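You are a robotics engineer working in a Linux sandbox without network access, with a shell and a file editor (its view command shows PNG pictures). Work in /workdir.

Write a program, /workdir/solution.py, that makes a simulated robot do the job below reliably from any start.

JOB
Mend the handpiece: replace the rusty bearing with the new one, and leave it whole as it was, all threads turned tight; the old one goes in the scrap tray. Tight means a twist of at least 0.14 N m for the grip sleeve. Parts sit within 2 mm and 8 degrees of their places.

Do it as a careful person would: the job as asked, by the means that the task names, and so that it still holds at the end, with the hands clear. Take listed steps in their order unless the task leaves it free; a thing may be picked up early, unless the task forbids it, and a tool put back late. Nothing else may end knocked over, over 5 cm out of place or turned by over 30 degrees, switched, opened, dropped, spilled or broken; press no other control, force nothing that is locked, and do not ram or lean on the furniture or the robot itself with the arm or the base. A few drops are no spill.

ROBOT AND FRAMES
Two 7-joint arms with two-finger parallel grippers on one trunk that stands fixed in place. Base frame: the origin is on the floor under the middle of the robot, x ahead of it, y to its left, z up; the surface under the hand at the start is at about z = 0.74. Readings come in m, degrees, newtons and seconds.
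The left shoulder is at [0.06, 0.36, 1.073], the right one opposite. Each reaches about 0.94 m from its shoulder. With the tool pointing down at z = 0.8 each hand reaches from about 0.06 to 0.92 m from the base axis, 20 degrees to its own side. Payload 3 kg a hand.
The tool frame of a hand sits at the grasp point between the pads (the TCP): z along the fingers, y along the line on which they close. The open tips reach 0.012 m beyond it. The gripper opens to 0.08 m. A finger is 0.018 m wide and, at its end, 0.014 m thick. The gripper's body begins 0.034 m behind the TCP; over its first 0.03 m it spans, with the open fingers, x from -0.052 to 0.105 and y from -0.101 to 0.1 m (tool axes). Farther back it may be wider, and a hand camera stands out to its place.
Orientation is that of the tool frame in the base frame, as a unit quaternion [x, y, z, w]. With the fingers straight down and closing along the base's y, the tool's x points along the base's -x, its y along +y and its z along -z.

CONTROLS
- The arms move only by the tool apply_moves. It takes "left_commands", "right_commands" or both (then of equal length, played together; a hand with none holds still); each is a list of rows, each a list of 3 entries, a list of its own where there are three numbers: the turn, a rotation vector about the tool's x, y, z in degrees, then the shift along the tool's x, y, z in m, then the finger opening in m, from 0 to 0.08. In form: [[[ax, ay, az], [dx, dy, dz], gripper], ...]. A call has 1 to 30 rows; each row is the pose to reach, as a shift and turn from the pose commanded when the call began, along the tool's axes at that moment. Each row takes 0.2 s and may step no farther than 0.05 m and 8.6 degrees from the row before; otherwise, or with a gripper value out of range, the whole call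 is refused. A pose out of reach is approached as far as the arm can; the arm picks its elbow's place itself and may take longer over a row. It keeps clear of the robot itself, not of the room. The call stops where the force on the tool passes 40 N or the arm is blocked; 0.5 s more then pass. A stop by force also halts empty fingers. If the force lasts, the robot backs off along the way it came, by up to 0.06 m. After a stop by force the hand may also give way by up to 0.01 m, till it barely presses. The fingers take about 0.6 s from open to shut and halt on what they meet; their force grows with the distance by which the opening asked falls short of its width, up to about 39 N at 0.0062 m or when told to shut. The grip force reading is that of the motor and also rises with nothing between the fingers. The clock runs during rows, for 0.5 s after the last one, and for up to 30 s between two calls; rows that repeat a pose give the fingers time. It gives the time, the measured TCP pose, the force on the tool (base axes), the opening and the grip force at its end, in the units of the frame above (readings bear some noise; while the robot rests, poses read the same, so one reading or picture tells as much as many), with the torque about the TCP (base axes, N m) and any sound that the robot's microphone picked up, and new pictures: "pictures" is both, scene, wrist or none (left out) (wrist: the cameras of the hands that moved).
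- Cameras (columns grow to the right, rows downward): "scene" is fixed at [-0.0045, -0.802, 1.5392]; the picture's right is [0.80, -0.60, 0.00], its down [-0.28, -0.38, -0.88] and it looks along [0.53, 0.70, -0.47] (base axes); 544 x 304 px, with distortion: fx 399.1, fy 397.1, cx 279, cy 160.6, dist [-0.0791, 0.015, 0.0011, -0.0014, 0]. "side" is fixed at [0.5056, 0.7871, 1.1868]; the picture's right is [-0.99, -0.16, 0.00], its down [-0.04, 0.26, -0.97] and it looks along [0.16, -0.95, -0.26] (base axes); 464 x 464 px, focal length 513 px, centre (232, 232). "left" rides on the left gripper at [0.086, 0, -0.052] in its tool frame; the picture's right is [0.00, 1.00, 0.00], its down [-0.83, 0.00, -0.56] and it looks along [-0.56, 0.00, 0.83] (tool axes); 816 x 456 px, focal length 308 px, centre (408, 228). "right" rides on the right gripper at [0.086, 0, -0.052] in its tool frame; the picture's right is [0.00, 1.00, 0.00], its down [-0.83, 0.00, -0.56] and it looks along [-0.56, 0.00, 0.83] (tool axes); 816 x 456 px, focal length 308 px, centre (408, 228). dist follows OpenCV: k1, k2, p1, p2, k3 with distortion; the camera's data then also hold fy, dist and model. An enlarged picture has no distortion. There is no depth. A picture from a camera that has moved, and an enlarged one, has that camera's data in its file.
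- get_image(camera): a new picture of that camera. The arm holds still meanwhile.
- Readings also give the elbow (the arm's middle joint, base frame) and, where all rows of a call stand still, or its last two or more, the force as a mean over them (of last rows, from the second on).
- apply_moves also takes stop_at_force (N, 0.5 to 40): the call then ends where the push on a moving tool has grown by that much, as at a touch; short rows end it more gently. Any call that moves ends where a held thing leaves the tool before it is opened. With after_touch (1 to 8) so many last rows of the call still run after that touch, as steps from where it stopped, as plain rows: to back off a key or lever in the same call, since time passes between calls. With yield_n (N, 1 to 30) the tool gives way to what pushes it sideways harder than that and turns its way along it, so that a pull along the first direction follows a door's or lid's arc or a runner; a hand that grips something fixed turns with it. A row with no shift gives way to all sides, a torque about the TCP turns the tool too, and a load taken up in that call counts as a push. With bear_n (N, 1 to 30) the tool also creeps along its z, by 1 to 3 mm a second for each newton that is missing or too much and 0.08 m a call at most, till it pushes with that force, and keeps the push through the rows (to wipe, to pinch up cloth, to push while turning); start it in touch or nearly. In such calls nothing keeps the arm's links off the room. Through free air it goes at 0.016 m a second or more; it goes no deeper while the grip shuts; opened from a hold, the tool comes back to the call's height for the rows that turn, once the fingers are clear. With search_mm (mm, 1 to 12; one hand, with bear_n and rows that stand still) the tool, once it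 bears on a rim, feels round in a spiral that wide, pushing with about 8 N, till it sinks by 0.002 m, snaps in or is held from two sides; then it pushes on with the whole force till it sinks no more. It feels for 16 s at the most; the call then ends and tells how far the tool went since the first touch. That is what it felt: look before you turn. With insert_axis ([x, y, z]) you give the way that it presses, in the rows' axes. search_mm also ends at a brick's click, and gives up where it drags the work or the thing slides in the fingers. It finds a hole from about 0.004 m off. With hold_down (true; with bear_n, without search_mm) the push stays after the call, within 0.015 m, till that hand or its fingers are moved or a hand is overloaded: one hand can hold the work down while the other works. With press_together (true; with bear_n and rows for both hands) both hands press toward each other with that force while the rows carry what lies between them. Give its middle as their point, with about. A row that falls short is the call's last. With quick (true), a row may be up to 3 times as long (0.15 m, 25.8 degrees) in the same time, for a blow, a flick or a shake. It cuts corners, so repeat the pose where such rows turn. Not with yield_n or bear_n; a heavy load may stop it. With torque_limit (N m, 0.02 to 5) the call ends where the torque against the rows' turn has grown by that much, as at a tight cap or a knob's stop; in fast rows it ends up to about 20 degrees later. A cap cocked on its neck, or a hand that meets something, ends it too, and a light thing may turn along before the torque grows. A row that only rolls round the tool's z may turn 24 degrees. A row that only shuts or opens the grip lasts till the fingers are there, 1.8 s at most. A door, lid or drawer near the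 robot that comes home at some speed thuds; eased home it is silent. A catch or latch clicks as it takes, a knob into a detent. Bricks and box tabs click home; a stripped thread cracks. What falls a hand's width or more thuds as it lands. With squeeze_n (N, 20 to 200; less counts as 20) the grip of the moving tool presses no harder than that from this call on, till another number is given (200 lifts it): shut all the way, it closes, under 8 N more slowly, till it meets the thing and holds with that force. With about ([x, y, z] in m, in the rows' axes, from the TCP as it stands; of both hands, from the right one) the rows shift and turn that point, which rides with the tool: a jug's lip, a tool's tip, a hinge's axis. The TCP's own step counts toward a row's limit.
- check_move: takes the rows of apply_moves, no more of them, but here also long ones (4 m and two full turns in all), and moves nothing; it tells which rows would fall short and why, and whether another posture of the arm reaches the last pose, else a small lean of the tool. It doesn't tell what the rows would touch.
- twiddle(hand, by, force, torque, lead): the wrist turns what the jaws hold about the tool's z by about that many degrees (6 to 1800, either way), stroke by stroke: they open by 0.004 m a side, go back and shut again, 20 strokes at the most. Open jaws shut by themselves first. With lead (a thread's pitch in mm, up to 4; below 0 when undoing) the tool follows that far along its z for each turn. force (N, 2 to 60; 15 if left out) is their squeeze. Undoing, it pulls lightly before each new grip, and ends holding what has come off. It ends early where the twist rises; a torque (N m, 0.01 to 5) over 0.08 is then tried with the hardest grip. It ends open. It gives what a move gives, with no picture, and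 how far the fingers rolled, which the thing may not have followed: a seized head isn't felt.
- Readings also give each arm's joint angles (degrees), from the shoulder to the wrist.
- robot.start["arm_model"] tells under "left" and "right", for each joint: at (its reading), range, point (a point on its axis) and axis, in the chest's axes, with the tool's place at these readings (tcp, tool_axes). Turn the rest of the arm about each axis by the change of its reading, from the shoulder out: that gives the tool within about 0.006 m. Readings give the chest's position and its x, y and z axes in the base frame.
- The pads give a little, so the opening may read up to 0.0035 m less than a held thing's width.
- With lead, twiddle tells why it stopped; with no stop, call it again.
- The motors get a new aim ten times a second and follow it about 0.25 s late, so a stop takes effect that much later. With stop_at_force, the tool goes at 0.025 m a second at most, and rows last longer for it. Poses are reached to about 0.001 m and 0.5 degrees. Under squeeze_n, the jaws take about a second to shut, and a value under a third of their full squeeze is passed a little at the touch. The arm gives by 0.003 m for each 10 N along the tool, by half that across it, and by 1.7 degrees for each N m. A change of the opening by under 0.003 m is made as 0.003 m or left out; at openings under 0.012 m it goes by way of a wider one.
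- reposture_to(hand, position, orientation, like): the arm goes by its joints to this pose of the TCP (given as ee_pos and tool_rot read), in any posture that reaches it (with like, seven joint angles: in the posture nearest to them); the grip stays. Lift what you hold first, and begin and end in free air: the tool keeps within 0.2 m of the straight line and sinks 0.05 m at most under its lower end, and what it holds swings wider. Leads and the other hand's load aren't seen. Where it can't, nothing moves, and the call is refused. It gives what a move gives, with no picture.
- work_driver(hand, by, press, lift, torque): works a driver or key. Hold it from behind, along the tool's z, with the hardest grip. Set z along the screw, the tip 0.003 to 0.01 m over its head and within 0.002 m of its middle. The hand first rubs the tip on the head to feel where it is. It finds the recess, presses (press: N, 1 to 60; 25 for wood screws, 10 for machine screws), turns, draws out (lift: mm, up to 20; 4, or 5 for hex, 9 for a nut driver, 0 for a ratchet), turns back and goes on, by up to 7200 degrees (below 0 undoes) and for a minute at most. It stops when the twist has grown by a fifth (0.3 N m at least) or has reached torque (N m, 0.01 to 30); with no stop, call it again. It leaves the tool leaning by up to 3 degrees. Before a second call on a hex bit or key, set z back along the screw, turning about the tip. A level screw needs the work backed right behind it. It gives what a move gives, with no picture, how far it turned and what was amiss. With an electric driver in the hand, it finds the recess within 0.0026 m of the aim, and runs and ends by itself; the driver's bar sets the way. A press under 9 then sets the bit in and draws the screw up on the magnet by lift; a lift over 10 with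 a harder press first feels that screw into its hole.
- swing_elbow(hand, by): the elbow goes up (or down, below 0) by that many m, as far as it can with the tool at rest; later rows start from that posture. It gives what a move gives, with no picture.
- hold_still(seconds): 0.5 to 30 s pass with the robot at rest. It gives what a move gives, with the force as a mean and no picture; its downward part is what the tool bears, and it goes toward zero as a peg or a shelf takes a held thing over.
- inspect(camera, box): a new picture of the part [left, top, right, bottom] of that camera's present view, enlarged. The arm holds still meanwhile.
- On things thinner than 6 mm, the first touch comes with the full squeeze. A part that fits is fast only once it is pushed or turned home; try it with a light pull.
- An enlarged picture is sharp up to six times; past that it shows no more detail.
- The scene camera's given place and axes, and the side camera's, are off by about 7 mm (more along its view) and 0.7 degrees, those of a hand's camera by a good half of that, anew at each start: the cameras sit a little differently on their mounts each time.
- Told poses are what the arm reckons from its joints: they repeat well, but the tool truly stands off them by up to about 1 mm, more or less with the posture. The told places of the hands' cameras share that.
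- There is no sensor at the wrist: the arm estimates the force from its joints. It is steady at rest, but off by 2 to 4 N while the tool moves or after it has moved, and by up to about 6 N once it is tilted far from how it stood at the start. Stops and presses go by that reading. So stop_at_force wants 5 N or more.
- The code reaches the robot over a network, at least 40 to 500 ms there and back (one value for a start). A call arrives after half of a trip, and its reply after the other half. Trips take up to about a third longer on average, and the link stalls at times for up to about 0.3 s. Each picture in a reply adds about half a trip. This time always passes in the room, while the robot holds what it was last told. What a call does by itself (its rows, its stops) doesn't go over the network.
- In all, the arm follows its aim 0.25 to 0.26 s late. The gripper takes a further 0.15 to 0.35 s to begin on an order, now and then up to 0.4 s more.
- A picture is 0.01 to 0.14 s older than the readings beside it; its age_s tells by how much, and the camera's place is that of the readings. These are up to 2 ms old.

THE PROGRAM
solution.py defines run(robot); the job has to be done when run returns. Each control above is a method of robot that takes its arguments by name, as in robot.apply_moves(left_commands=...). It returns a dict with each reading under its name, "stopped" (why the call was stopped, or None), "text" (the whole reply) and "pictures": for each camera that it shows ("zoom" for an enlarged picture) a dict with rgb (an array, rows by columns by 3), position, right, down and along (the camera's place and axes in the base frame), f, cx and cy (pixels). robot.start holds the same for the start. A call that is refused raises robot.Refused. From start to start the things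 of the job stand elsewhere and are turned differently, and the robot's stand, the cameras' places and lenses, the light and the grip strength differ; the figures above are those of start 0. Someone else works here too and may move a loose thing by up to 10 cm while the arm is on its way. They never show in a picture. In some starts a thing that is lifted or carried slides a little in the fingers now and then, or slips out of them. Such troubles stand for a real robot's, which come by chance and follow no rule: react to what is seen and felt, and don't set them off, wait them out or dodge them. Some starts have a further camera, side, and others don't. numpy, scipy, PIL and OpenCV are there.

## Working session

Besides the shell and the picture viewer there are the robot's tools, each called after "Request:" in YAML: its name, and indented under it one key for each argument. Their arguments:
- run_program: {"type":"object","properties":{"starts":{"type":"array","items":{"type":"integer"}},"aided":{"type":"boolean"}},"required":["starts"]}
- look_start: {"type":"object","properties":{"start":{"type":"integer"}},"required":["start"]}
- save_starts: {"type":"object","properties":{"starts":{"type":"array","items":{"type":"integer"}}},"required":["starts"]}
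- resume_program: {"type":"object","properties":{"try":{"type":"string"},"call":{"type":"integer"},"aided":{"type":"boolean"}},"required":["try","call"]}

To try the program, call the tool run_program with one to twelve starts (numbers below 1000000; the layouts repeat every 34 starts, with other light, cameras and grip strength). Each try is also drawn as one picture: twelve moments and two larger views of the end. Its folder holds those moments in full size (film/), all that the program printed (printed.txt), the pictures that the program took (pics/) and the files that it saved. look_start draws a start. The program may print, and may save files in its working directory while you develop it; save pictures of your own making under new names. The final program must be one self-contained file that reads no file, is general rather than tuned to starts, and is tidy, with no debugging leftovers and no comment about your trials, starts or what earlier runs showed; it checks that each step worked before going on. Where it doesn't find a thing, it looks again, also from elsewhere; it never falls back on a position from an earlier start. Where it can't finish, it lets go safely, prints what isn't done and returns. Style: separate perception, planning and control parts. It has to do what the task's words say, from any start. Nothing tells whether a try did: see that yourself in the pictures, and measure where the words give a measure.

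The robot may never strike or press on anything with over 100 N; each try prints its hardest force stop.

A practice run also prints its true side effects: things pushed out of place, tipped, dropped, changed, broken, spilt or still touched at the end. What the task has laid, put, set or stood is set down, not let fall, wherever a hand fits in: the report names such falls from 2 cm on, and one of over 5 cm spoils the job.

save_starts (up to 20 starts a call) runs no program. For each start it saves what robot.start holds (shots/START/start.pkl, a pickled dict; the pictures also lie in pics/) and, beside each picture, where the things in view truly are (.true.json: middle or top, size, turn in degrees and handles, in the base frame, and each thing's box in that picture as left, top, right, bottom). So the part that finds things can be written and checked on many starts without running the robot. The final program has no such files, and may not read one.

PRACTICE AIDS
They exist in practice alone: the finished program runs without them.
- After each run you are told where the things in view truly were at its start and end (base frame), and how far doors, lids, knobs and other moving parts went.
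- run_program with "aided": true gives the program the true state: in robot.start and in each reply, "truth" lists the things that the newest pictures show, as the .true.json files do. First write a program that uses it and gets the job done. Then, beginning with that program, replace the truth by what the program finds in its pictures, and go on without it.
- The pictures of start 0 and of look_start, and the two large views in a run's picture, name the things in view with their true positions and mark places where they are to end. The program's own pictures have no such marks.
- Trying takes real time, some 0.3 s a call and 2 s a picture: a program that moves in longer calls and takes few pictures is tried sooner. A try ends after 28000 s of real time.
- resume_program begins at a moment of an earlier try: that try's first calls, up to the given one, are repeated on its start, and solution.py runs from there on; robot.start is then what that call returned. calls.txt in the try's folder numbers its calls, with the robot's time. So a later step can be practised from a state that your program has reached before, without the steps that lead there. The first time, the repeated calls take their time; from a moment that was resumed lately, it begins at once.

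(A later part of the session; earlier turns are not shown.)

```bash
cd /workdir && cat dev/src/28_locate.py dev/src/40_plan.py
```

```text
# ======================================================================================
# Perception: finding the parts
# ======================================================================================

def measure_mount(picture, opening):
    """How a hand's camera sits off its told place, judged by the fingers, and how well they were seen."""
    view = View(picture)
    offsets = lattice(span(0.008, 0.0007), span(0.008, 0.0007), span(0.012, 0.001)) @ view.told.R.T
    fit = locate_shape(finger_shape(opening), view, [view.tool], offsets, 0.0007, [0.003] * 3, [0.2] * 3)
    return CAMERA_MOUNT.inverse() @ fit.pose.inverse() @ view.told, fit.support


def locate_resting(part, view, guess, reach):
    """A part that rests as a guessed pose has it, within some reach of that place."""
    shape, turn_sd = part.shape, [0, 0, 0]
    if not guess.is_upright:
        turn_sd = [3, 3, 5]
    elif part is BUR:
        shape, turn_sd = SUNK_BUR, [3, 3, 0]
    step = max(0.4 * MM, reach / 30)
    offsets = lattice(span(reach, step), span(reach, step), [0])
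    return locate_shape(shape, view, [guess], offsets, step, [0.003, 0.003, 0.0002], turn_sd)


def likely_poses(part, view, place, reach):
    """The best fit of a part lying on its side near a point of a surface and, if it can stand, of it standing."""
    angles = np.linspace(0, 360, max(18, int(part.shape.length / 0.0008)), endpoint=False)
    step = reach / 20
    offsets = lattice(span(reach, step), span(reach, step), [0])
    lying = locate_shape(part.shape, view, [part.shape.lying(place, angle) for angle in angles], offsets, step,
                         [0.003, 0.003, 0.0003], [3, 3, 6], keep=10)
    return [lying] if part is BUR else [lying, locate_resting(part, view, Pose(place), reach)]


def has_right_seal(part, view, pose):
    """The new bearing differs from the rusty one only in its blue seal."""
    if part.shape is not NEW_BEARING.shape:
        return True
    tints = tint_of(view.colours(pose.place(SEAL_POINTS))) - view.table_tint
    return (is_blue(*tints.T).sum() > len(tints) / 3) == (part is NEW_BEARING)


def locate_on_axis(part, view, axis, lowest, highest):
    """A part that sits on the spindle with its foot between two heights."""
    offsets = lattice(span(0.0004, 0.0004), span(0.0004, 0.0004), np.arange(0, highest - lowest, 0.0004))
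    return locate_shape(SUNK_BUR if part is BUR else part.shape, view, [Pose(at_height(axis, lowest))], offsets, 0.0004,
                        [0.0001, 0.0001, 0.003], [2, 2, 0])


@dataclass(frozen=True)
class Hold:
    """How a part sits in the fingers: its foot in the tool frame, and the hand's tilt that sets it upright."""
    part: Part
    foot: np.ndarray
    tilt: float

    @staticmethod
    def of(part, tool, pose):
        held = tool.inverse() @ pose
        tilt = float(np.degrees(np.arctan2(held.axis[0], -held.axis[2])))
        if part.reversible and abs(tilt) > 90:
            return Hold(part, held.place(part.shape.length * UP), wrapped(tilt + 180))
        return Hold(part, held.p, tilt)

    @property
    def pose(self):
        return Pose(self.foot, turned([0, -self.tilt, 0]) @ np.diag([1.0, -1, -1]))

    @property
    def is_sound(self):
        """Whether the part can be fitted to the handpiece with this hold."""
        if self.part is BUR:
            return -65 < self.tilt < 50
        return abs(self.tilt) < 17 and -self.foot @ self.pose.axis < self.part.grip + 0.003


def locate_in_fingers(view, expected, freely=False):
    """Fit a held part, which may have shifted a little or, `freely`, a lot.  Returns the hold and its support."""
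    part, tool = expected.part, view.tool
    shape, pose = HELD_SPRING if part is SPRING else part.shape, tool @ expected.pose
    frame = np.column_stack([np.cross(tool.R[:, 1], pose.axis), tool.R[:, 1], pose.axis])
    fine = span(0.0004, 0.0004)
    if freely:
        pad = tool.place([0, 0, 0.006])
        guesses = [pose.swung(turned(tool.R[:, 1] * turn), pad) for turn in span(48, 4 if part in (BUR, SLEEVE) else 8)]
        offsets = lattice(span(0.004, 0.0005), [0], np.arange(-0.006 - 0.45 * shape.length, 0.005, 0.0005)) @ frame.T
        fit = locate_shape(shape, view, guesses, offsets, 0.0005, [0.001, 0.0003, 0.001], [0.5, 3, 0], frame, 12)
    else:
        offsets = lattice([0], fine, span(0.0016, 0.0004)) @ frame.T
        fit = locate_shape(shape, view, [pose], offsets, 0.0004, [0.0002, 0.0003, 0.001], [0.5, 1.5, 0], frame)
    return Hold.of(part, tool, fit.pose), fit.support


def locate_holes(view, block):
    """Pose of the block, made exact by the rims of its holes."""
    guesses = [block.swung(turned(UP * turn), block.p) for turn in (-6, -3, 0, 3, 6)]
    offsets = lattice(span(0.007, 0.0005), span(0.007, 0.0005), [0])
    return locate_shape(HOLES, view, guesses, offsets, 0.0005, [0.002, 0.002, 0], [0, 0, 3])


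# ======================================================================================
# Planning
# ======================================================================================

LOOKING_Z = 0.965
AMPLE_CLEARANCE = 0.015
LEAST_CLEARANCE = 0.002
TILTS = (0, 8, -8, 15, -15, 22, -22, 28, 34)
TILT_RANGE = (-25, 45)      # beyond this the camera or the back of the hand meets the table
RIGHTING_LEAN = 24          # a part let go with no more lean than this comes to stand


@dataclass(frozen=True)
class Stance:
    """A pose of the tool: the heading of its camera side, and the tilt of the fingers toward that side."""
    p: np.ndarray
    azimuth: float
    tilt: float = 0.0

    @cached_property
    def pose(self):
        return Pose(self.p, turned(UP * self.azimuth) @ np.diag([1.0, -1, -1]) @ turned([0, self.tilt, 0]))

    def at_height(self, z):
        return replace(self, p=at_height(self.p, z))

    def raised(self, height):
        return self.at_height(self.p[2] + height)

    def bringing(self, tool_point, place):
        """The same orientation, with a point that rides on the tool brought to a place."""
        return replace(self, p=place - self.pose.R @ tool_point)

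    def swung(self, angle, axis):
        return Stance(axis + turned(UP * angle) @ (self.p - axis), self.azimuth + angle, self.tilt)

    def toward(self, other, share):
        return Stance(self.p + share * (other.p - self.p), self.azimuth + share * (other.azimuth - self.azimuth),
                      self.tilt + share * (other.tilt - self.tilt))

    def turn_to(self, other):
        return float(np.hypot(other.azimuth - self.azimuth, other.tilt - self.tilt))


def steps_between(start, end, shift, turn=7.5):
    """Evenly paced stances that lead from one stance to another, with no step longer than a shift or a turn."""
    count = int(np.ceil(max(norm(end.p - start.p) / shift, start.turn_to(end) / turn, 1)))
    return [start.toward(end, step / count) for step in range(1, count + 1)]


def hand_boxes(opening):
    """Lower and upper corners, in the tool frame, of the fingertips, fingers, palm, its back, and the camera."""
    tips, fingers = opening / 2 + 0.0145, opening / 2 + 0.028
    return np.array([[(-0.009, -tips, -0.006), (0.009, tips, 0.012)],
                     [(-0.010, -fingers, -0.034), (0.010, fingers, -0.006)],
                     [(-0.022, -0.104, -0.125), (0.033, 0.104, -0.034)],
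                     [(-0.054, -0.025, -0.085), (-0.022, 0.025, -0.044)],
                     [(0.033, -0.028, -0.105), (0.114, 0.028, -0.048)]])


def body_bottom(stance):
    """The height of the lowest point of the hand, leaving out the fingers."""
    return min(stance.pose.place(lattice(*box.T))[:, 2].min() for box in hand_boxes(0)[2:])


def tip_edge(tilt):
    """The lowest edge of the fingertips, in the tool frame."""
    return np.array([-0.009 * np.clip(tilt / 5, -1, 1), 0, 0.012])


def above_surface(stance, z):
    """The stance, raised as far as its fingertips need to stay over a height."""
    return stance.raised(max(0.0, z - stance.pose.place(tip_edge(stance.tilt))[2]))


def passing_height(stance, hold):
    """A height of the TCP at which the hand, and a part that may have slid in it, pass over the handpiece."""
    hanging = max(stance.p[2] - body_bottom(stance), 0.012 + (hold.part.shape.length if hold else 0))
    return (CONE_TOP if hold else HANDPIECE_TOP + 0.01) + 0.008 + hanging


def route(start, goal, hold):
    """Waypoints up from one stance and across to above another.  Long turns are made with the hand upright."""
    height = max(passing_height(start, hold), passing_height(goal, hold), goal.p[2])
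    first, last = start.at_height(max(height, start.p[2])), goal.at_height(height)
    if abs(last.azimuth - first.azimuth) < 30 or max(abs(first.tilt), abs(last.tilt)) < 20:
        return [first, last]
    return [first, Stance(first.toward(last, abs(first.tilt) / 150).p, first.azimuth),
            Stance(last.toward(first, abs(last.tilt) / 150).p, last.azimuth), last]


class Limb:
    """What an arm can reach, and where its links then are."""
    UPPER_ARM, FOREARM, STRETCH = 0.327, 0.393, 0.708

    def __init__(self, side, start):
        model = start['arm_model'][side]
        self.shoulder = np.array(start['chest position']) + np.array(model['point'][1]) @ np.array(start['chest axes'])
        self.sign = 1 if side == 'left' else -1
        self.roll_range = model['range'][6]
        self.missed = []        # stances that the arm has failed to get to

    def azimuth_at(self, point, roll):
        """The hand's azimuth over a point, for an angle of the arm's last joint."""
        return heading(point - self.shoulder) + 180 + self.sign * roll

    def azimuth_range(self, point, spare=0.0):
        low, high = self.roll_range
        return sorted(self.azimuth_at(point, roll) for roll in (low + 14 + spare, high - 14 - spare))

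    def azimuths(self, point, liked, spare=0.0):
        """Azimuths that the hand can take over a point, the nearest to a liked one first."""
        low, high = self.azimuth_range(point, spare)
        return sorted(np.arange(low, high + 1, 10), key=lambda azimuth: abs(azimuth - liked))

    def nearest_over(self, place, farthest, z):
        outward = at_height(place - self.shoulder, 0)
        return at_height(self.shoulder + unit(outward) * np.clip(norm(outward), 0.35, farthest), z)

    def wrist(self, pose):
        flange = pose.p - 0.207 * pose.axis
        outward = flange - self.shoulder
        return flange - 0.088 * unit(outward - pose.axis * (outward @ pose.axis))

    def reaches(self, stance):
        if any(norm((stance.p - other.p)[:2]) < 0.015 and stance.turn_to(other) < 15 for other in self.missed):
            return False
        return norm(self.wrist(stance.pose) - self.shoulder) < self.STRETCH

    def links(self, pose):
        """Middles of spheres that cover the wrist and the forearm, with the elbow up."""
        wrist = self.wrist(pose)
        inward, distance = unit(self.shoulder - wrist), norm(self.shoulder - wrist)
        along = (self.FOREARM ** 2 - self.UPPER_ARM ** 2 + distance ** 2) / (2 * distance)
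        rise = np.sqrt(max(self.FOREARM ** 2 - along ** 2, 0))
        forearm = along * inward + rise * unit(UP - inward * inward[2])
        return np.vstack([pose.p - np.outer([0.16, 0.22], pose.axis), wrist + np.outer(np.linspace(0, 1, 7), forearm)])

    def clearance(self, stance, opening, obstacles):
        """The least distance from the hand and forearm to a cloud of points; below zero if the stance is not to be had."""
        if not self.reaches(stance) or body_bottom(stance) < TABLE_Z + 0.004:
            return -1.0
        boxes = hand_boxes(opening)
        beyond = abs(stance.pose.local(obstacles)[:, None] - boxes.mean(1)) - (boxes[:, 1] - boxes[:, 0]) / 2
        to_hand = (np.linalg.norm(np.maximum(beyond, 0), axis=2) + np.minimum(beyond.max(2), 0)).min()
        return min(to_hand, np.linalg.norm(obstacles[:, None] - self.links(stance.pose), axis=2).min() - 0.078)


def box_points(pose, size, hollow=False):
    length, width, height = size
    points = lattice(np.linspace(-length / 2, length / 2, 13), np.linspace(-width / 2, width / 2, 11),
                     np.linspace(height, 0, int(height / 0.02) + 2))
    on_rim = (abs(points[:, :2]) > np.array([length, width]) / 2 - MM).any(1)
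    return pose.place(points[on_rim] if hollow else points)


def column_points(pose, radius, length):
    ring = np.array([radius * towards(angle) for angle in range(0, 360, 45)])
    return pose.place((ring[:, None] + np.outer(np.linspace(0, length, int(length / 0.012) + 2), UP)).reshape(-1, 3))


def stray_points(patch):
    return box_points(patch.pose, (patch.length, patch.width, np.clip(patch.length, 0.02, 0.055)), hollow=True)


@dataclass
class Bench:
    """What is known of the things on the table."""
    plate: Pose
    card: Pose
    tray: Pose
    block: Pose
    floor_plan: TopView
    loose: dict = field(default_factory=dict)       # the pose of each part that rests off the handpiece

    def bodies(self, without=None, handpiece=True):
        """A cloud of points for each known thing."""
        clouds = [box_points(self.plate, PLATE_SIZE), box_points(self.plate, CLAMP_SIZE, hollow=True),
                  box_points(self.tray, TRAY_SIZE, hollow=True), box_points(self.block, BLOCK_SIZE)]
        if handpiece:
            clouds.append(column_points(self.plate, SLEEVE.shape.radius, HANDPIECE_TOP - TABLE_Z))
        if self.card is not None:
            sheet = lattice([0], span(CARD_SIZE[0] / 2 + 0.006, 0.018), np.linspace(0, CARD_SIZE[2], 20))
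            clouds.append(self.card.place(sheet + np.outer(sheet[:, 2], [np.tan(np.radians(CARD_LEAN)), 0, 0])))
        return clouds + [column_points(pose, part.shape.radius, part.shape.length)
                         for part, pose in self.loose.items() if part is not without]

    def obstacles(self, without=None, handpiece=True, strays=(), floor=TABLE_Z):
        """All points that stand higher than the surface on which the hand is to work."""
        points = np.vstack(self.bodies(without, handpiece) + [stray_points(patch) for patch in strays])
        return points[points[:, 2] > floor + 0.0015]

    def surfaces(self):
        """Pose, size and height of what a part may come to rest on, besides the table."""
        return [(self.plate, PLATE_SIZE, TABLE_Z + PLATE_SIZE[2]), (self.tray, TRAY_SIZE, TRAY_FLOOR),
                (self.block, BLOCK_SIZE, TABLE_Z + BLOCK_SIZE[2])]

    def surface_under(self, place):
        for pose, size, z in self.surfaces():
            if (abs(pose.local(place))[:2] < np.array(size[:2]) / 2).all():
                return at_height(place, z)
        return at_height(place, TABLE_Z)

    def nooks(self, near):
        """Places on the fixture's plate, in the tray and on the block, the nearest first."""
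        places = [at_height(place, z) for pose, (length, width, _), z in self.surfaces()
                  for place in pose.place(lattice(np.linspace(-0.4, 0.4, 4) * length, span(0.4, 0.4) * width, [0]))]
        return sorted((place for place in places if norm((place - self.plate.p)[:2]) > 0.025),
                      key=lambda place: norm(place - near))

    def free_spots(self, part):
        """Bare places for a part that leave room to work at the other things, the nearest to the fixture first."""
        plan = self.floor_plan
        bare = cv2.erode(plan.table.astype(np.uint8), plan.disc(0.035))[::5, ::5] > 0
        spots = plan.points[::5, ::5][bare]
        room = 0.045 + 1.5 * part.shape.length
        keep_off = [(self.plate.p, 0.09), (self.tray.p, room + 0.05), (self.block.p, room + 0.02)]
        keep_off += [(pose.place(other.shape.middle), 0.05 if pose.is_upright and other is not NEW_BEARING else room)
                     for other, pose in self.loose.items() if other is not part]
        for place, distance in keep_off:
            spots = spots[np.linalg.norm((spots - place)[:, :2], axis=1) > distance]
        return spots[np.linalg.norm(spots - self.plate.p, axis=1).argsort()]


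def rank_stances(limb, candidates, opening, obstacles, least=LEAST_CLEARANCE, sweep=lambda stance: [stance]):
    """The candidates with ample room in their order, then the tighter ones by their room.

    `sweep` gives the stances that the hand will pass through when it works from a candidate.
    """
    tight = []
    for stance in candidates:
        room = min(limb.clearance(passed, opening, obstacles) for passed in sweep(stance))
        if room >= AMPLE_CLEARANCE:
            yield stance
        elif room >= least:
            tight.append((round(-room / (2 * MM)), len(tight), stance))
    yield from (stance for *_, stance in sorted(tight))


def stances_over(limb, place, tilts, liked_roll=0.0, spare_roll=0.0):
    """Stances with the TCP at a place: by the order of the tilts, then by nearness to a roll of the wrist."""
    azimuths = limb.azimuths(place, limb.azimuth_at(place, liked_roll), spare_roll)
    return [Stance(place, azimuth, tilt) for tilt in tilts for azimuth in azimuths]


def grasping(part, pose, azimuth, tilt):
    """The stance of a given orientation in which the fingers take a resting part."""
    surface = part.shape.lowest(pose)
    if pose.is_upright:
        return above_surface(Stance(pose.place(part.grip * UP), azimuth, tilt), surface + 0.001)
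    waist = pose.place(part.waist * UP)
    return Stance(waist, azimuth, tilt).bringing(tip_edge(tilt), at_height(waist, max(waist[2] - 0.007, surface + 0.0003)))


def lean_left(hold):
    """How far a held part still leans when the hand, down at the table, has stood it up as far as it can."""
    return abs(hold.tilt - np.clip(hold.tilt, *TILT_RANGE))


def grasps(limb, part, pose, liked_roll=0.0, only_good=False):
    """Stances for taking a resting part, the best first.  From a good one it can be fitted or stood up at once."""
    if pose.is_upright:
        return [grasping(part, pose, stance.azimuth, stance.tilt)
                for stance in stances_over(limb, pose.p, [0] if only_good else TILTS, liked_roll)]
    low, high = limb.azimuth_range(pose.p)
    stances = [grasping(part, pose, azimuth, tilt) for tilt in (45, 41, -25, -21, 30, 15, 0, -12)
               for azimuth in heading(pose.axis) + span(720, 180) if low < azimuth < high]
    holds = [Hold.of(part, stance.pose, pose) for stance in stances]
    good = [hold.is_sound if part is BUR else lean_left(hold) <= RIGHTING_LEAN + 1 for hold in holds]
    order = sorted(range(len(stances)), key=lambda index: (not good[index], lean_left(holds[index])))
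    return [stances[index] for index in order if good[index] or not only_good]


def placing(hold, spot, azimuth, tilt):
    """The stance in which the held part touches a surface at a spot, and the pose in which it will rest there."""
    shape, stance = hold.part.shape, Stance(spot, azimuth, tilt)
    stands = abs(tilt - hold.tilt) < 35 and hold.part is not BUR
    stance = stance.bringing(hold.foot if stands else hold.pose.place(shape.middle), spot)
    held = stance.pose @ hold.pose
    stance = above_surface(stance.raised(spot[2] - shape.lowest(held)), spot[2])
    return stance, Pose(spot) if stands else shape.lying(spot, heading(held.axis))


def placing_tilt(hold):
    """The hand's tilt for setting a part down: upright if it will come to stand, else as flat as can be."""
    if hold.part is BUR or lean_left(hold) > RIGHTING_LEAN + 4:
        return float(np.clip(hold.tilt + (90 if hold.tilt < 10 else -90), *TILT_RANGE))
    spot = at_height(UP, TABLE_Z)
    return next(tilt for tilt in np.linspace(min(hold.tilt, TILT_RANGE[1]), 0, 40)
                if body_bottom(placing(hold, spot, 0, tilt)[0]) > TABLE_Z + 0.006)
```

```bash
cd /workdir && cat dev/src/50_control.py dev/debug.py dev/lib.py ov.py dev/x1.py dev/last.sh
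```

```text
# ======================================================================================
# Control
# ======================================================================================

class Trouble(Exception):
    """A step did not work."""


class Arm:
    """One arm with its gripper and camera."""
    GIVE = 0.00055      # how far the hand yields upright for each newton

    def __init__(self, robot, side):
        self.robot, self.side = robot, side
        self.limb = Limb(side, robot.start)
        self.read(robot.start)
        self.trust_reading()
        self.opening = min(self.width, 0.08)
        self.hold = None
        self.mount_error, self.mount_support = measure_mount(robot.start['pictures'][side], self.width)
        self.table_tint = table_tint(View(robot.start['pictures'][side], self.mount_error))

    # Readings

    def read(self, reply):
        self.pose = Pose(np.array(reply[f'{self.side}_ee_pos']),
                         Rotation.from_quat(reply[f'{self.side}_tool_rot']).as_matrix())
        self.width = reply[f'{self.side}_width']
        self.roll = reply[f'{self.side}_joint angles'][6]
        self.stopped = reply['stopped']
        self.sounds = ' '.join(line for line in reply['text'].splitlines() if line.startswith('heard'))
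        self.fell_short = 'out of reach' in reply['text']

    def trust_reading(self):
        """Rows count from the pose last commanded, which is not told; take the measured pose for it."""
        self.aim, self.aim_doubt, self.turn_doubt = self.pose, 1.0, 1.0

    @property
    def stance(self):
        by_joint = self.limb.azimuth_at(self.aim.p, self.roll)
        azimuth = by_joint + wrapped(heading(self.aim.R[:, 1]) + 90 - by_joint)
        tilt = np.degrees(np.arctan2(self.aim.R[2, 0], -self.aim.R[2, 2]))
        return Stance(self.aim.p, azimuth, float(tilt))

    @property
    def lag(self):
        """How far the hand stands above its aim."""
        return self.pose.p[2] - self.aim.p[2]

    def grips(self, part):
        return self.opening == 0 and -0.0036 < self.width - part.width < 0.001

    # Pictures

    def view_of(self, picture):
        view = View(picture, self.mount_error)
        view.table_tint = self.table_tint
        for block in FINGER_BLOCKS:
            for corners in on_both_fingers(block, self.width):
                view.cover(view.tool.place(corners))
        return view

    def look(self):
        return self.view_of(self.robot.get_image(camera=self.side)['pictures'][self.side])

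    def zoom(self, point, size):
        """An enlarged picture that shows a field of the given size round a point."""
        whole = self.robot.start['pictures'][self.side]
        frame = np.array(np.shape(whole['rgb'])[1::-1], float)
        local = (self.pose @ CAMERA_MOUNT).local(point)
        scale = whole['f'] / max(local[2], 0.02)
        half = frame / 2 * np.clip(scale * size / frame[1], 1 / 6, 0.95)
        middle = np.clip(scale * local[:2] + (whole['cx'], whole['cy']), half, frame - half)
        box = [int(round(edge)) for edge in (*(middle - half), *(middle + half))]
        return self.view_of(self.robot.inspect(camera=self.side, box=box)['pictures']['zoom'])

    def check_mount(self):
        """Measure the camera's place again, against the present background, unless it is sure already."""
        if self.mount_support < 0.8 and self.opening > 0:
            picture = self.robot.get_image(camera=self.side)['pictures'][self.side]
            error, support = measure_mount(picture, self.width)
            if support > self.mount_support:
                self.mount_error, self.mount_support = error, support

    # Motion

    def play(self, stances, free=True):
        """Send stances as rows.  After a move through free air the reading mends the reckoned aim."""
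        for first in range(0, len(stances), 30):
            poses = [stance.pose for stance in stances[first:first + 30]]
            steps = [self.aim.inverse() @ pose for pose in poses]
            rows = [[turn_of(step.R).tolist(), step.p.tolist(), self.opening] for step in steps]
            self.read(self.robot.apply_moves(**{f'{self.side}_commands': rows}))
            if self.stopped or self.fell_short:
                self.trust_reading()
                if self.stopped:
                    raise Trouble(f'the {self.side} hand was stopped: {self.stopped}')
                return
            self.aim = poses[-1]
            self.aim_doubt += (norm(steps[-1].p) / 0.1) ** 2 * (self.turn_doubt + 0.05) + 0.02
            self.turn_doubt += 0.02
            if free:
                self.aim_doubt /= self.aim_doubt + 1
                self.turn_doubt /= self.turn_doubt + 1
                self.aim = Pose(self.aim.p + self.aim_doubt * (self.pose.p - self.aim.p),
                                self.aim.R @ turned(self.turn_doubt * turn_of(self.aim.R.T @ self.pose.R)))

    def move(self, *stances, speed=0.03, free=True):
        path = [self.stance]
        for stance in stances:
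            path += steps_between(path[-1], stance, speed)
        self.play(path[1:], free)

    def travel(self, goal):
        """Go up, across and down to a stance."""
        here = self.stance
        if norm((goal.p - here.p)[:2]) < 0.004 and np.hypot(goal.azimuth - here.azimuth, goal.tilt - here.tilt) < 3:
            self.move(goal)
        else:
            height = max(TRAVEL_Z, goal.p[2])
            self.move(here.at_height(max(height, here.p[2])), goal.at_height(height), goal)
        if norm(self.pose.p - goal.p) > 0.006:
            self.move(goal)
        if norm(self.pose.p - goal.p) > 0.006:
            raise Trouble(f'the {self.side} hand cannot reach {goal.p.round(3)}')

    def settle(self, goal, tolerance=0.0003):
        """Come to a stance exactly; small wiggles get the joints over their friction."""
        self.travel(goal)
        for wiggle in range(6):
            error = goal.p - self.pose.p
            if norm(error[:2]) < tolerance and abs(error[2]) < 0.0006:
                return
            self.play([replace(goal, p=goal.p + MM * (towards(137 * wiggle) + 2 * UP)), goal, goal])

    def set_jaws(self, opening):
        """Open to a width, or shut with the whole force if it is 0."""
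        if opening != self.opening:
            self.opening = opening
            self.play([self.stance] * 4, free=False)

    def feel_down(self, stance, force, step=0.0015, until_sound=False):
        """Go down in short steps till the hand is at a stance (True) or bears with a force (False)."""
        while self.pose.p[2] > stance.p[2] + 0.0005:
            if self.lag > force * self.GIVE:
                return False
            self.play([stance.at_height(self.aim.p[2] - step)] * 2, free=False)
            if until_sound and self.sounds:
                break
        return True

    def relax(self):
        """Stop pushing or pulling."""
        self.move(self.stance.at_height(self.pose.p[2]), speed=0.004, free=False)

    def wring(self, stance, axis, swing, end_z, pitch):
        """Turn to and fro about the spindle while the aim moves to a height, by `pitch` for each degree turned.

        The turning uses up most of the friction of a tight fit, so the part does not slide in the fingers.
        """
        quarter = np.linspace(0, swing, int(np.ceil(swing / 8)) + 1)
        angles = np.concatenate([quarter[1:], quarter[-2::-1], -quarter[1:], -quarter[-2::-1]])
        start_z = self.aim.p[2]
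        angles = np.tile(angles, int(np.ceil(abs(end_z - start_z) / (4 * swing * pitch))))
        heights = np.linspace(start_z, end_z, len(angles) + 1)[1:]
        self.play([stance.swung(angle, axis).at_height(z) for angle, z in zip(angles, heights)], free=False)

    def twiddle(self, **options):
        """Turn a thread stroke by stroke.  Returns why the turning stopped, or None."""
        self.read(self.robot.twiddle(hand=self.side, force=30, **options))
        self.trust_reading()
        self.opening = 0.0 if self.width < SLEEVE.width + 0.001 else min(self.width, 0.08)
        return self.stopped


# ---- development tracing ----
import functools, traceback
np.set_printoptions(precision=4, suppress=True, linewidth=200)
class _D: t = 0; truth = {}; n = 0; job = None; depth = 0; calls = 0
_KEY = {'bur': 'grinding bur', 'nose cone': 'nose cone', 'grip sleeve': 'grip sleeve', 'front bearing': 'red', 'spring': 'prel', 'spacer': 'brass', 'rusty bearing': 'rusty', 'new bearing': 'bearing'}
def _tr(part):
    for k, t in _D.truth.items():
        if k.startswith(_KEY[part.name]): return t
def _log(*a): print('%6.1f c%d' % (_D.t, _D.calls) + ' ' * _D.depth, *a)
class _Spy:
    def __init__(s, r): s._r = r; s.start = r.start; s.Refused = r.Refused
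    def __getattr__(s, k):
        f = getattr(s._r, k)
        def g(**kw):
            r = f(**kw); _D.t = r.get('time_s', _D.t); _D.calls += 1
            if r.get('truth'): _D.truth = {t['name']: t for t in r['truth'] if 'centre' in t}
            x = [l[:150] for l in r['text'].split('\n') if l.startswith(('heard', 'stopped', 'fingers rolled')) or 'out of reach' in l]
            if x or r.get('stopped'): _log('  !', x or r['stopped'][:150])
            return r
        return g
def _trace(cls, name, post=None, quiet=False):
    f = getattr(cls, name)
    @functools.wraps(f)
    def g(s, *a, **k):
        nm = ' '.join(x.name for x in a if isinstance(x, Part))
        if not quiet: _log('>', name, nm)
        _D.depth += 1
        try: r = f(s, *a, **k)
        except Trouble as e:
            if not getattr(e, 'told', 0): _log('TROUBLE in', name, ':', str(e)[:160]); e.told = 1
            raise
        finally: _D.depth -= 1
        if post: _log(' ', name, nm, post(s, r, *a))
        return r
    setattr(cls, name, g)
def _overlay(view, shape, pose, tag):
    im = ((view.rgb / 255) ** 0.7 * 255).astype(np.uint8)[:, :, ::-1].copy()
    _, px, _ = projected_outline(shape, pose, view)
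    for (u, v), ok in zip(px, view.shows(px)):
        if abs(u) < 5000 and abs(v) < 5000: cv2.circle(im, (int(round(u * 16)), int(round(v * 16))), 16, (0, 255, 255) if ok else (255, 0, 255), -1, cv2.LINE_AA, 4)
    im = im[::-1, ::-1].copy(); cv2.putText(im, tag, (190, 22), 0, 0.7, (0, 0, 255), 2)
    _D.n += 1; cv2.imwrite('o%03d.jpg' % _D.n, im)
    import pickle
    pickle.dump(dict(png=cv2.imencode('.png', view.rgb.astype(np.uint8))[1], blind=cv2.imencode('.png', view.blind)[1], told=(view.told.p, view.told.R), camera=(view.camera.p, view.camera.R), f=view.f, centre=view.centre, tint=view.table_tint, truth=_D.truth, pose=(pose.p, pose.R)), open('o%03d.pkl' % _D.n, 'wb'))
_ls = locate_shape
def locate_shape(shape, view, *a, **k):
    fit = _ls(shape, view, *a, **k)
    parts = [p for p in (BUR, CONE, SLEEVE, FRONT_BEARING, SPRING, SPACER, RUSTY_BEARING, NEW_BEARING) if p.shape is shape or (p is BUR and shape is SUNK_BUR) or (p is SPRING and shape is HELD_SPRING)]
    nm = parts[0].name if parts else 'wire'; c = fit.pose.place(shape.middle); e = ''
    ts = [t for t in map(_tr, parts) if t]
    if ts:
        t = min(ts, key=lambda t: norm(c - t['centre'])); e = 'err %s tilt %s' % (((c - t['centre']) * 1e3).round(1), t['tilt'])
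    _overlay(view, shape, fit.pose, 'c%d %s %.2f' % (_D.calls, nm, fit.support))
    _log('   fit o%03d %s sup %.2f seen %.2f at %s lean %.1f %s' % (_D.n, nm, fit.support, fit.seen, fit.pose.p, angle_between(fit.pose.axis, UP), e))
    return fit
_st = lambda a: 'p %s lag %.1f w %.4f' % (a.pose.p, a.lag * 1e3, a.width)
for _n in ('survey', 'remove', 'refit', 'take_off', 'put_on', 'set_down', 'pick_up', 'stow_bur', 'fetch_bur', 'scrap', 'press_bearing_home', 'search', 'find_again'):
    if hasattr(Job, _n): _trace(Job, _n)
_trace(Job, 'check_hold', lambda s, r: 'foot %s tilt %.1f' % ((r.foot * 1e3).round(1), r.tilt), True)
_trace(Job, 'find_axis', lambda s, r: '%s mount %s %.2f' % (s.axis, s.arm.mount_error.p, s.arm.mount_support), True)
_trace(Job, 'grip', lambda s, r, *a: _st(s.arm) + ' q7 %.0f tilt %.0f' % (s.arm.roll, a[1].tilt), True)
_trace(Job, 'is_seated', lambda s, r, p: r, True)
_trace(Arm, 'feel_down', lambda s, r, *a: '%s to %.4f %s' % (r, a[0].p[2], _st(s)), True)
_trace(Arm, 'wring', lambda s, r, *a: _st(s), True)
_run = run
def run(robot):
    try: _run(_Spy(robot))
    except Exception: print(traceback.format_exc())
    _log('END')
import glob, json, pickle, os
_d = os.path.dirname(os.path.abspath(__file__))
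exec(compile(''.join(open(f).read() for f in sorted(glob.glob(_d + '/src/*.py'))), 'sol', 'exec'))
np.set_printoptions(precision=3, suppress=True, linewidth=170)
def load(name):
    j = json.load(open(name + '.json')); j['rgb'] = cv2.imread(name + '.png')[:, :, ::-1]; return j
def tru(j, name):
    for t in j.get('truth') or []:
        if t['name'].startswith(name) and 'centre' in t: return t
def overlay(view, items, label='', gamma=0.7, up=1):
    im = ((view.rgb / 255) ** gamma * 255).astype(np.uint8)[:, :, ::-1].copy()
    if up != 1: im = cv2.resize(im, None, fx=up, fy=up, interpolation=cv2.INTER_CUBIC)
    for shape, pose in items:
        _, px, _ = projected_outline(shape, pose, view)
        for (u, v), ok in zip((px + 0.5) * up - 0.5, view.shows(px)):
            if abs(u) < 5000 and abs(v) < 5000: cv2.circle(im, (int(round(u * 16)), int(round(v * 16))), 16, (0, 255, 255) if ok else (255, 0, 255), -1, cv2.LINE_AA, 4)
    im = im[::-1, ::-1].copy(); cv2.putText(im, label, (5, 18), 0, 0.6, (0, 0, 255), 2); return im
def sheet(ims, cols, out='/workdir/v/a.jpg', scale=1.0, crop=None):
    if crop: ims = [i[:, i.shape[1] // 2 - crop // 2:i.shape[1] // 2 + crop // 2] for i in ims]
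    ims = ims + [ims[0] * 0] * (-len(ims) % cols)
    im = np.vstack([np.hstack(ims[i:i + cols]) for i in range(0, len(ims), cols)])
    cv2.imwrite(out, cv2.resize(im, None, fx=scale, fy=scale, interpolation=cv2.INTER_AREA), [1, 90])
from scipy.spatial import cKDTree
def bundle(build, x0, sd, iters=8, radii=(6, 5, 4, 3, 2, 2, 1.5, 1.5)):
    """build(x) -> list of (view, mount, shape, pose). Gauss-Newton on edge matches."""
    x = np.array(x0, float); x0 = x.copy(); sd = np.array(sd, float)
    def outl(item):
        v, m, s, p = item; v.camera = v.told @ m; return projected_outline(s, p, v)[1:]
    for r in radii[:iters]:
        M = []
        for it in build(x):
            px, n = outl(it); ok = it[0].shows(px); px, n = px[ok], n[ok]
            g, w = match_edges(it[0], px, n, r); M.append((px, n, g, w))
        def res(x):
            o = []
            for it, (px, n, g, w) in zip(build(x), M):
                q, m = outl(it)
                k = cKDTree(np.c_[q, 6 * (m[:, 0]**2 - m[:, 1]**2), 12 * m[:, 0] * m[:, 1]]).query(np.c_[px, 6 * (n[:, 0]**2 - n[:, 1]**2), 12 * n[:, 0] * n[:, 1]])[1]
                mm = m[k] * np.sign((m[k] * n).sum(1))[:, None]
                o.append(((q[k] - px) * unit(n + mm)).sum(1))
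            return np.concatenate(o)
        g = np.concatenate([m[2] for m in M]); w = np.concatenate([m[3] for m in M])
        J = np.zeros((len(g), len(x)))
        for i in np.nonzero(sd)[0]:
            h = 0.02; d = np.eye(len(x))[i] * h; c = (res(x + d) - res(x - d)) / (2 * h); c[np.abs(c) > 60] = 0; J[:, i] = c * sd[i]
        st = np.zeros(len(x)); mv = (x - x0) / np.maximum(sd, 1e-9)
        for _ in range(4):
            t = 0.25 * w / (1 + ((g - J @ st) / (0.4 * r)) ** 2) ** 2
            st = np.linalg.solve(J.T @ (J * t[:, None]) + np.eye(len(x)), J.T @ (t * g) - mv)
        x = x + st * sd
    e = g - J @ st
    for it in build(x): outl(it)
    return x, np.mean(np.minimum(1.6 * w, 1) * np.exp(-0.5 * e ** 2)), np.median(np.abs(e))
def mount(x): return Pose(np.array(x[:3]) * MM, turned(x[3:6]))
def told_mount(st, side):
    s = pickle.load(open(f'/workdir/shots/{st}/start.pkl', 'rb'))
    return Pose(np.array(s[side + '_ee_pos']), Rotation.from_quat(s[side + '_tool_rot']).as_matrix()).inverse() @ View(s['pictures'][side]).told
_E = {}
def err_of(st, side):
    if (st, side) not in _E:
        s = pickle.load(open(f'/workdir/shots/{st}/start.pkl', 'rb')); v = View(s['pictures'][side])
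        f = locate_shape(finger_shape(s[side + '_width']), v, [v.told @ CAMERA_MOUNT.inverse()], lattice(span(.008,.0007),span(.008,.0007),span(.011,.001)) @ v.told.R.T, .0007, [.003]*3, [.2]*3)
        _E[st, side] = CAMERA_MOUNT.inverse() @ f.pose.inverse() @ v.told
    return _E[st, side]
def dview(name):
    st = int(name.split('start')[1].split('/')[0]); j = load('/workdir/runs/' + name); side = 'right' if st % 34 in (1, 28) else 'left'
    v = View(j, err_of(st, side)); v.E = err_of(st, side); v.tool = v.told @ CAMERA_MOUNT.inverse(); v.j = j
    for b in FINGER_BLOCKS:
        for c in on_both_fingers(b, j['width']): v.cover(v.tool.place(c))
    return v
def oview(run, n):
    d = pickle.load(open(glob.glob('/workdir/runs/%s*/o%03d.pkl' % (run, n))[0], 'rb')); R = d['told'][1]
    v = View(dict(rgb=cv2.imdecode(d['png'], -1), position=d['told'][0], right=R[:, 0], down=R[:, 1], along=R[:, 2], f=d['f'], cx=d['centre'][0] + .5, cy=d['centre'][1] + .5))
    v.camera = Pose(*d['camera']); v.blind = cv2.imdecode(d['blind'], -1); v.table_tint = d['tint']; v.truth = d['truth']; v.fit = Pose(*d['pose']); return v
import sys,glob,cv2,numpy as np
# ov.py rundir n n n ... : sheet of overlays, centre crops
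d=glob.glob('/workdir/runs/'+sys.argv[1]+'*')[0]; ims=[]; w=456
for a in sys.argv[2:]:
    if a.startswith('w'): w=int(a[1:]); continue
    f=d+'/o%03d.jpg'%int(a) if a.isdigit() else glob.glob(d+'/pics/%03d_*.png'%int(a[1:]))[0]
    im=cv2.imread(f)
    if not a.isdigit(): im=im[::-1,::-1].copy(); cv2.putText(im,a,(190,22),0,.7,(0,0,255),2)
    im=cv2.resize(im,(816,456)); ims.append(im[:,408-w//2:408+w//2])
c=min(len(ims),1830//w); ims+=[ims[0]*0]*(-len(ims)%c)
cv2.imwrite('/workdir/v/a.jpg',np.vstack([np.hstack(ims[i:i+c]) for i in range(0,len(ims),c)]),[1,90])

import pickle
def fake_job(robot, st, side):
    s0 = pickle.load(open('/workdir/shots/%d/start.pkl' % st, 'rb'))
    spy = _Spy(robot); now = robot.start; spy.start = s0
    job = Job(spy)
    r = spy.hold_still(seconds=0.5)
    for a in job.arms: a.read(r); a.trust_reading(); a.opening = a.width
    job.arm = job.worker = job.arms[side == 'right']
    return job
def run(robot):
  try:
    job = fake_job(robot, 22, 'left'); arm = job.arm
    P = lambda x, y, a=0: Pose(np.array([x, y, .74]), turned(UP * a))
    job.axis = np.array([0.7904, 0.1693, 0])
    job.bench = Bench(P(.79, .17, 90), P(.96, .04, 10), P(.753, -.056, 92), P(.87, .37, 90), None,
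        {NEW_BEARING: P(.833, .068), SPACER: P(.704, .092), FRONT_BEARING: P(.779, .063), SLEEVE: P(.689, .182), CONE: P(.764, .273), SPRING: P(.823, .272)})
    st = job.ring_stance(0.824, swing=24); print(st, arm.stance)
    here = arm.stance
    for s in (here.at_height(.965), st.at_height(.965), st.at_height(.93), st.at_height(.90), st.at_height(.88), st.at_height(.86), st.at_height(.85), st.at_height(.845), st.at_height(.84), st):
        try: arm.move(s)
        except Trouble as e: print(e)
        r = job.robot.hold_still(seconds=0.5)
        print(s.p, arm.pose.p, 'rot err', turn_of(s.pose.R.T @ arm.pose.R), r['left_wrist_force'], r['left_joint angles'], r['left_elbow'])
        if arm.stopped: break
    job.robot.get_image(camera='left'); job.robot.get_image(camera='scene')
  except Exception: print(traceback.format_exc())cat: dev/last.sh: No such file or directory
```

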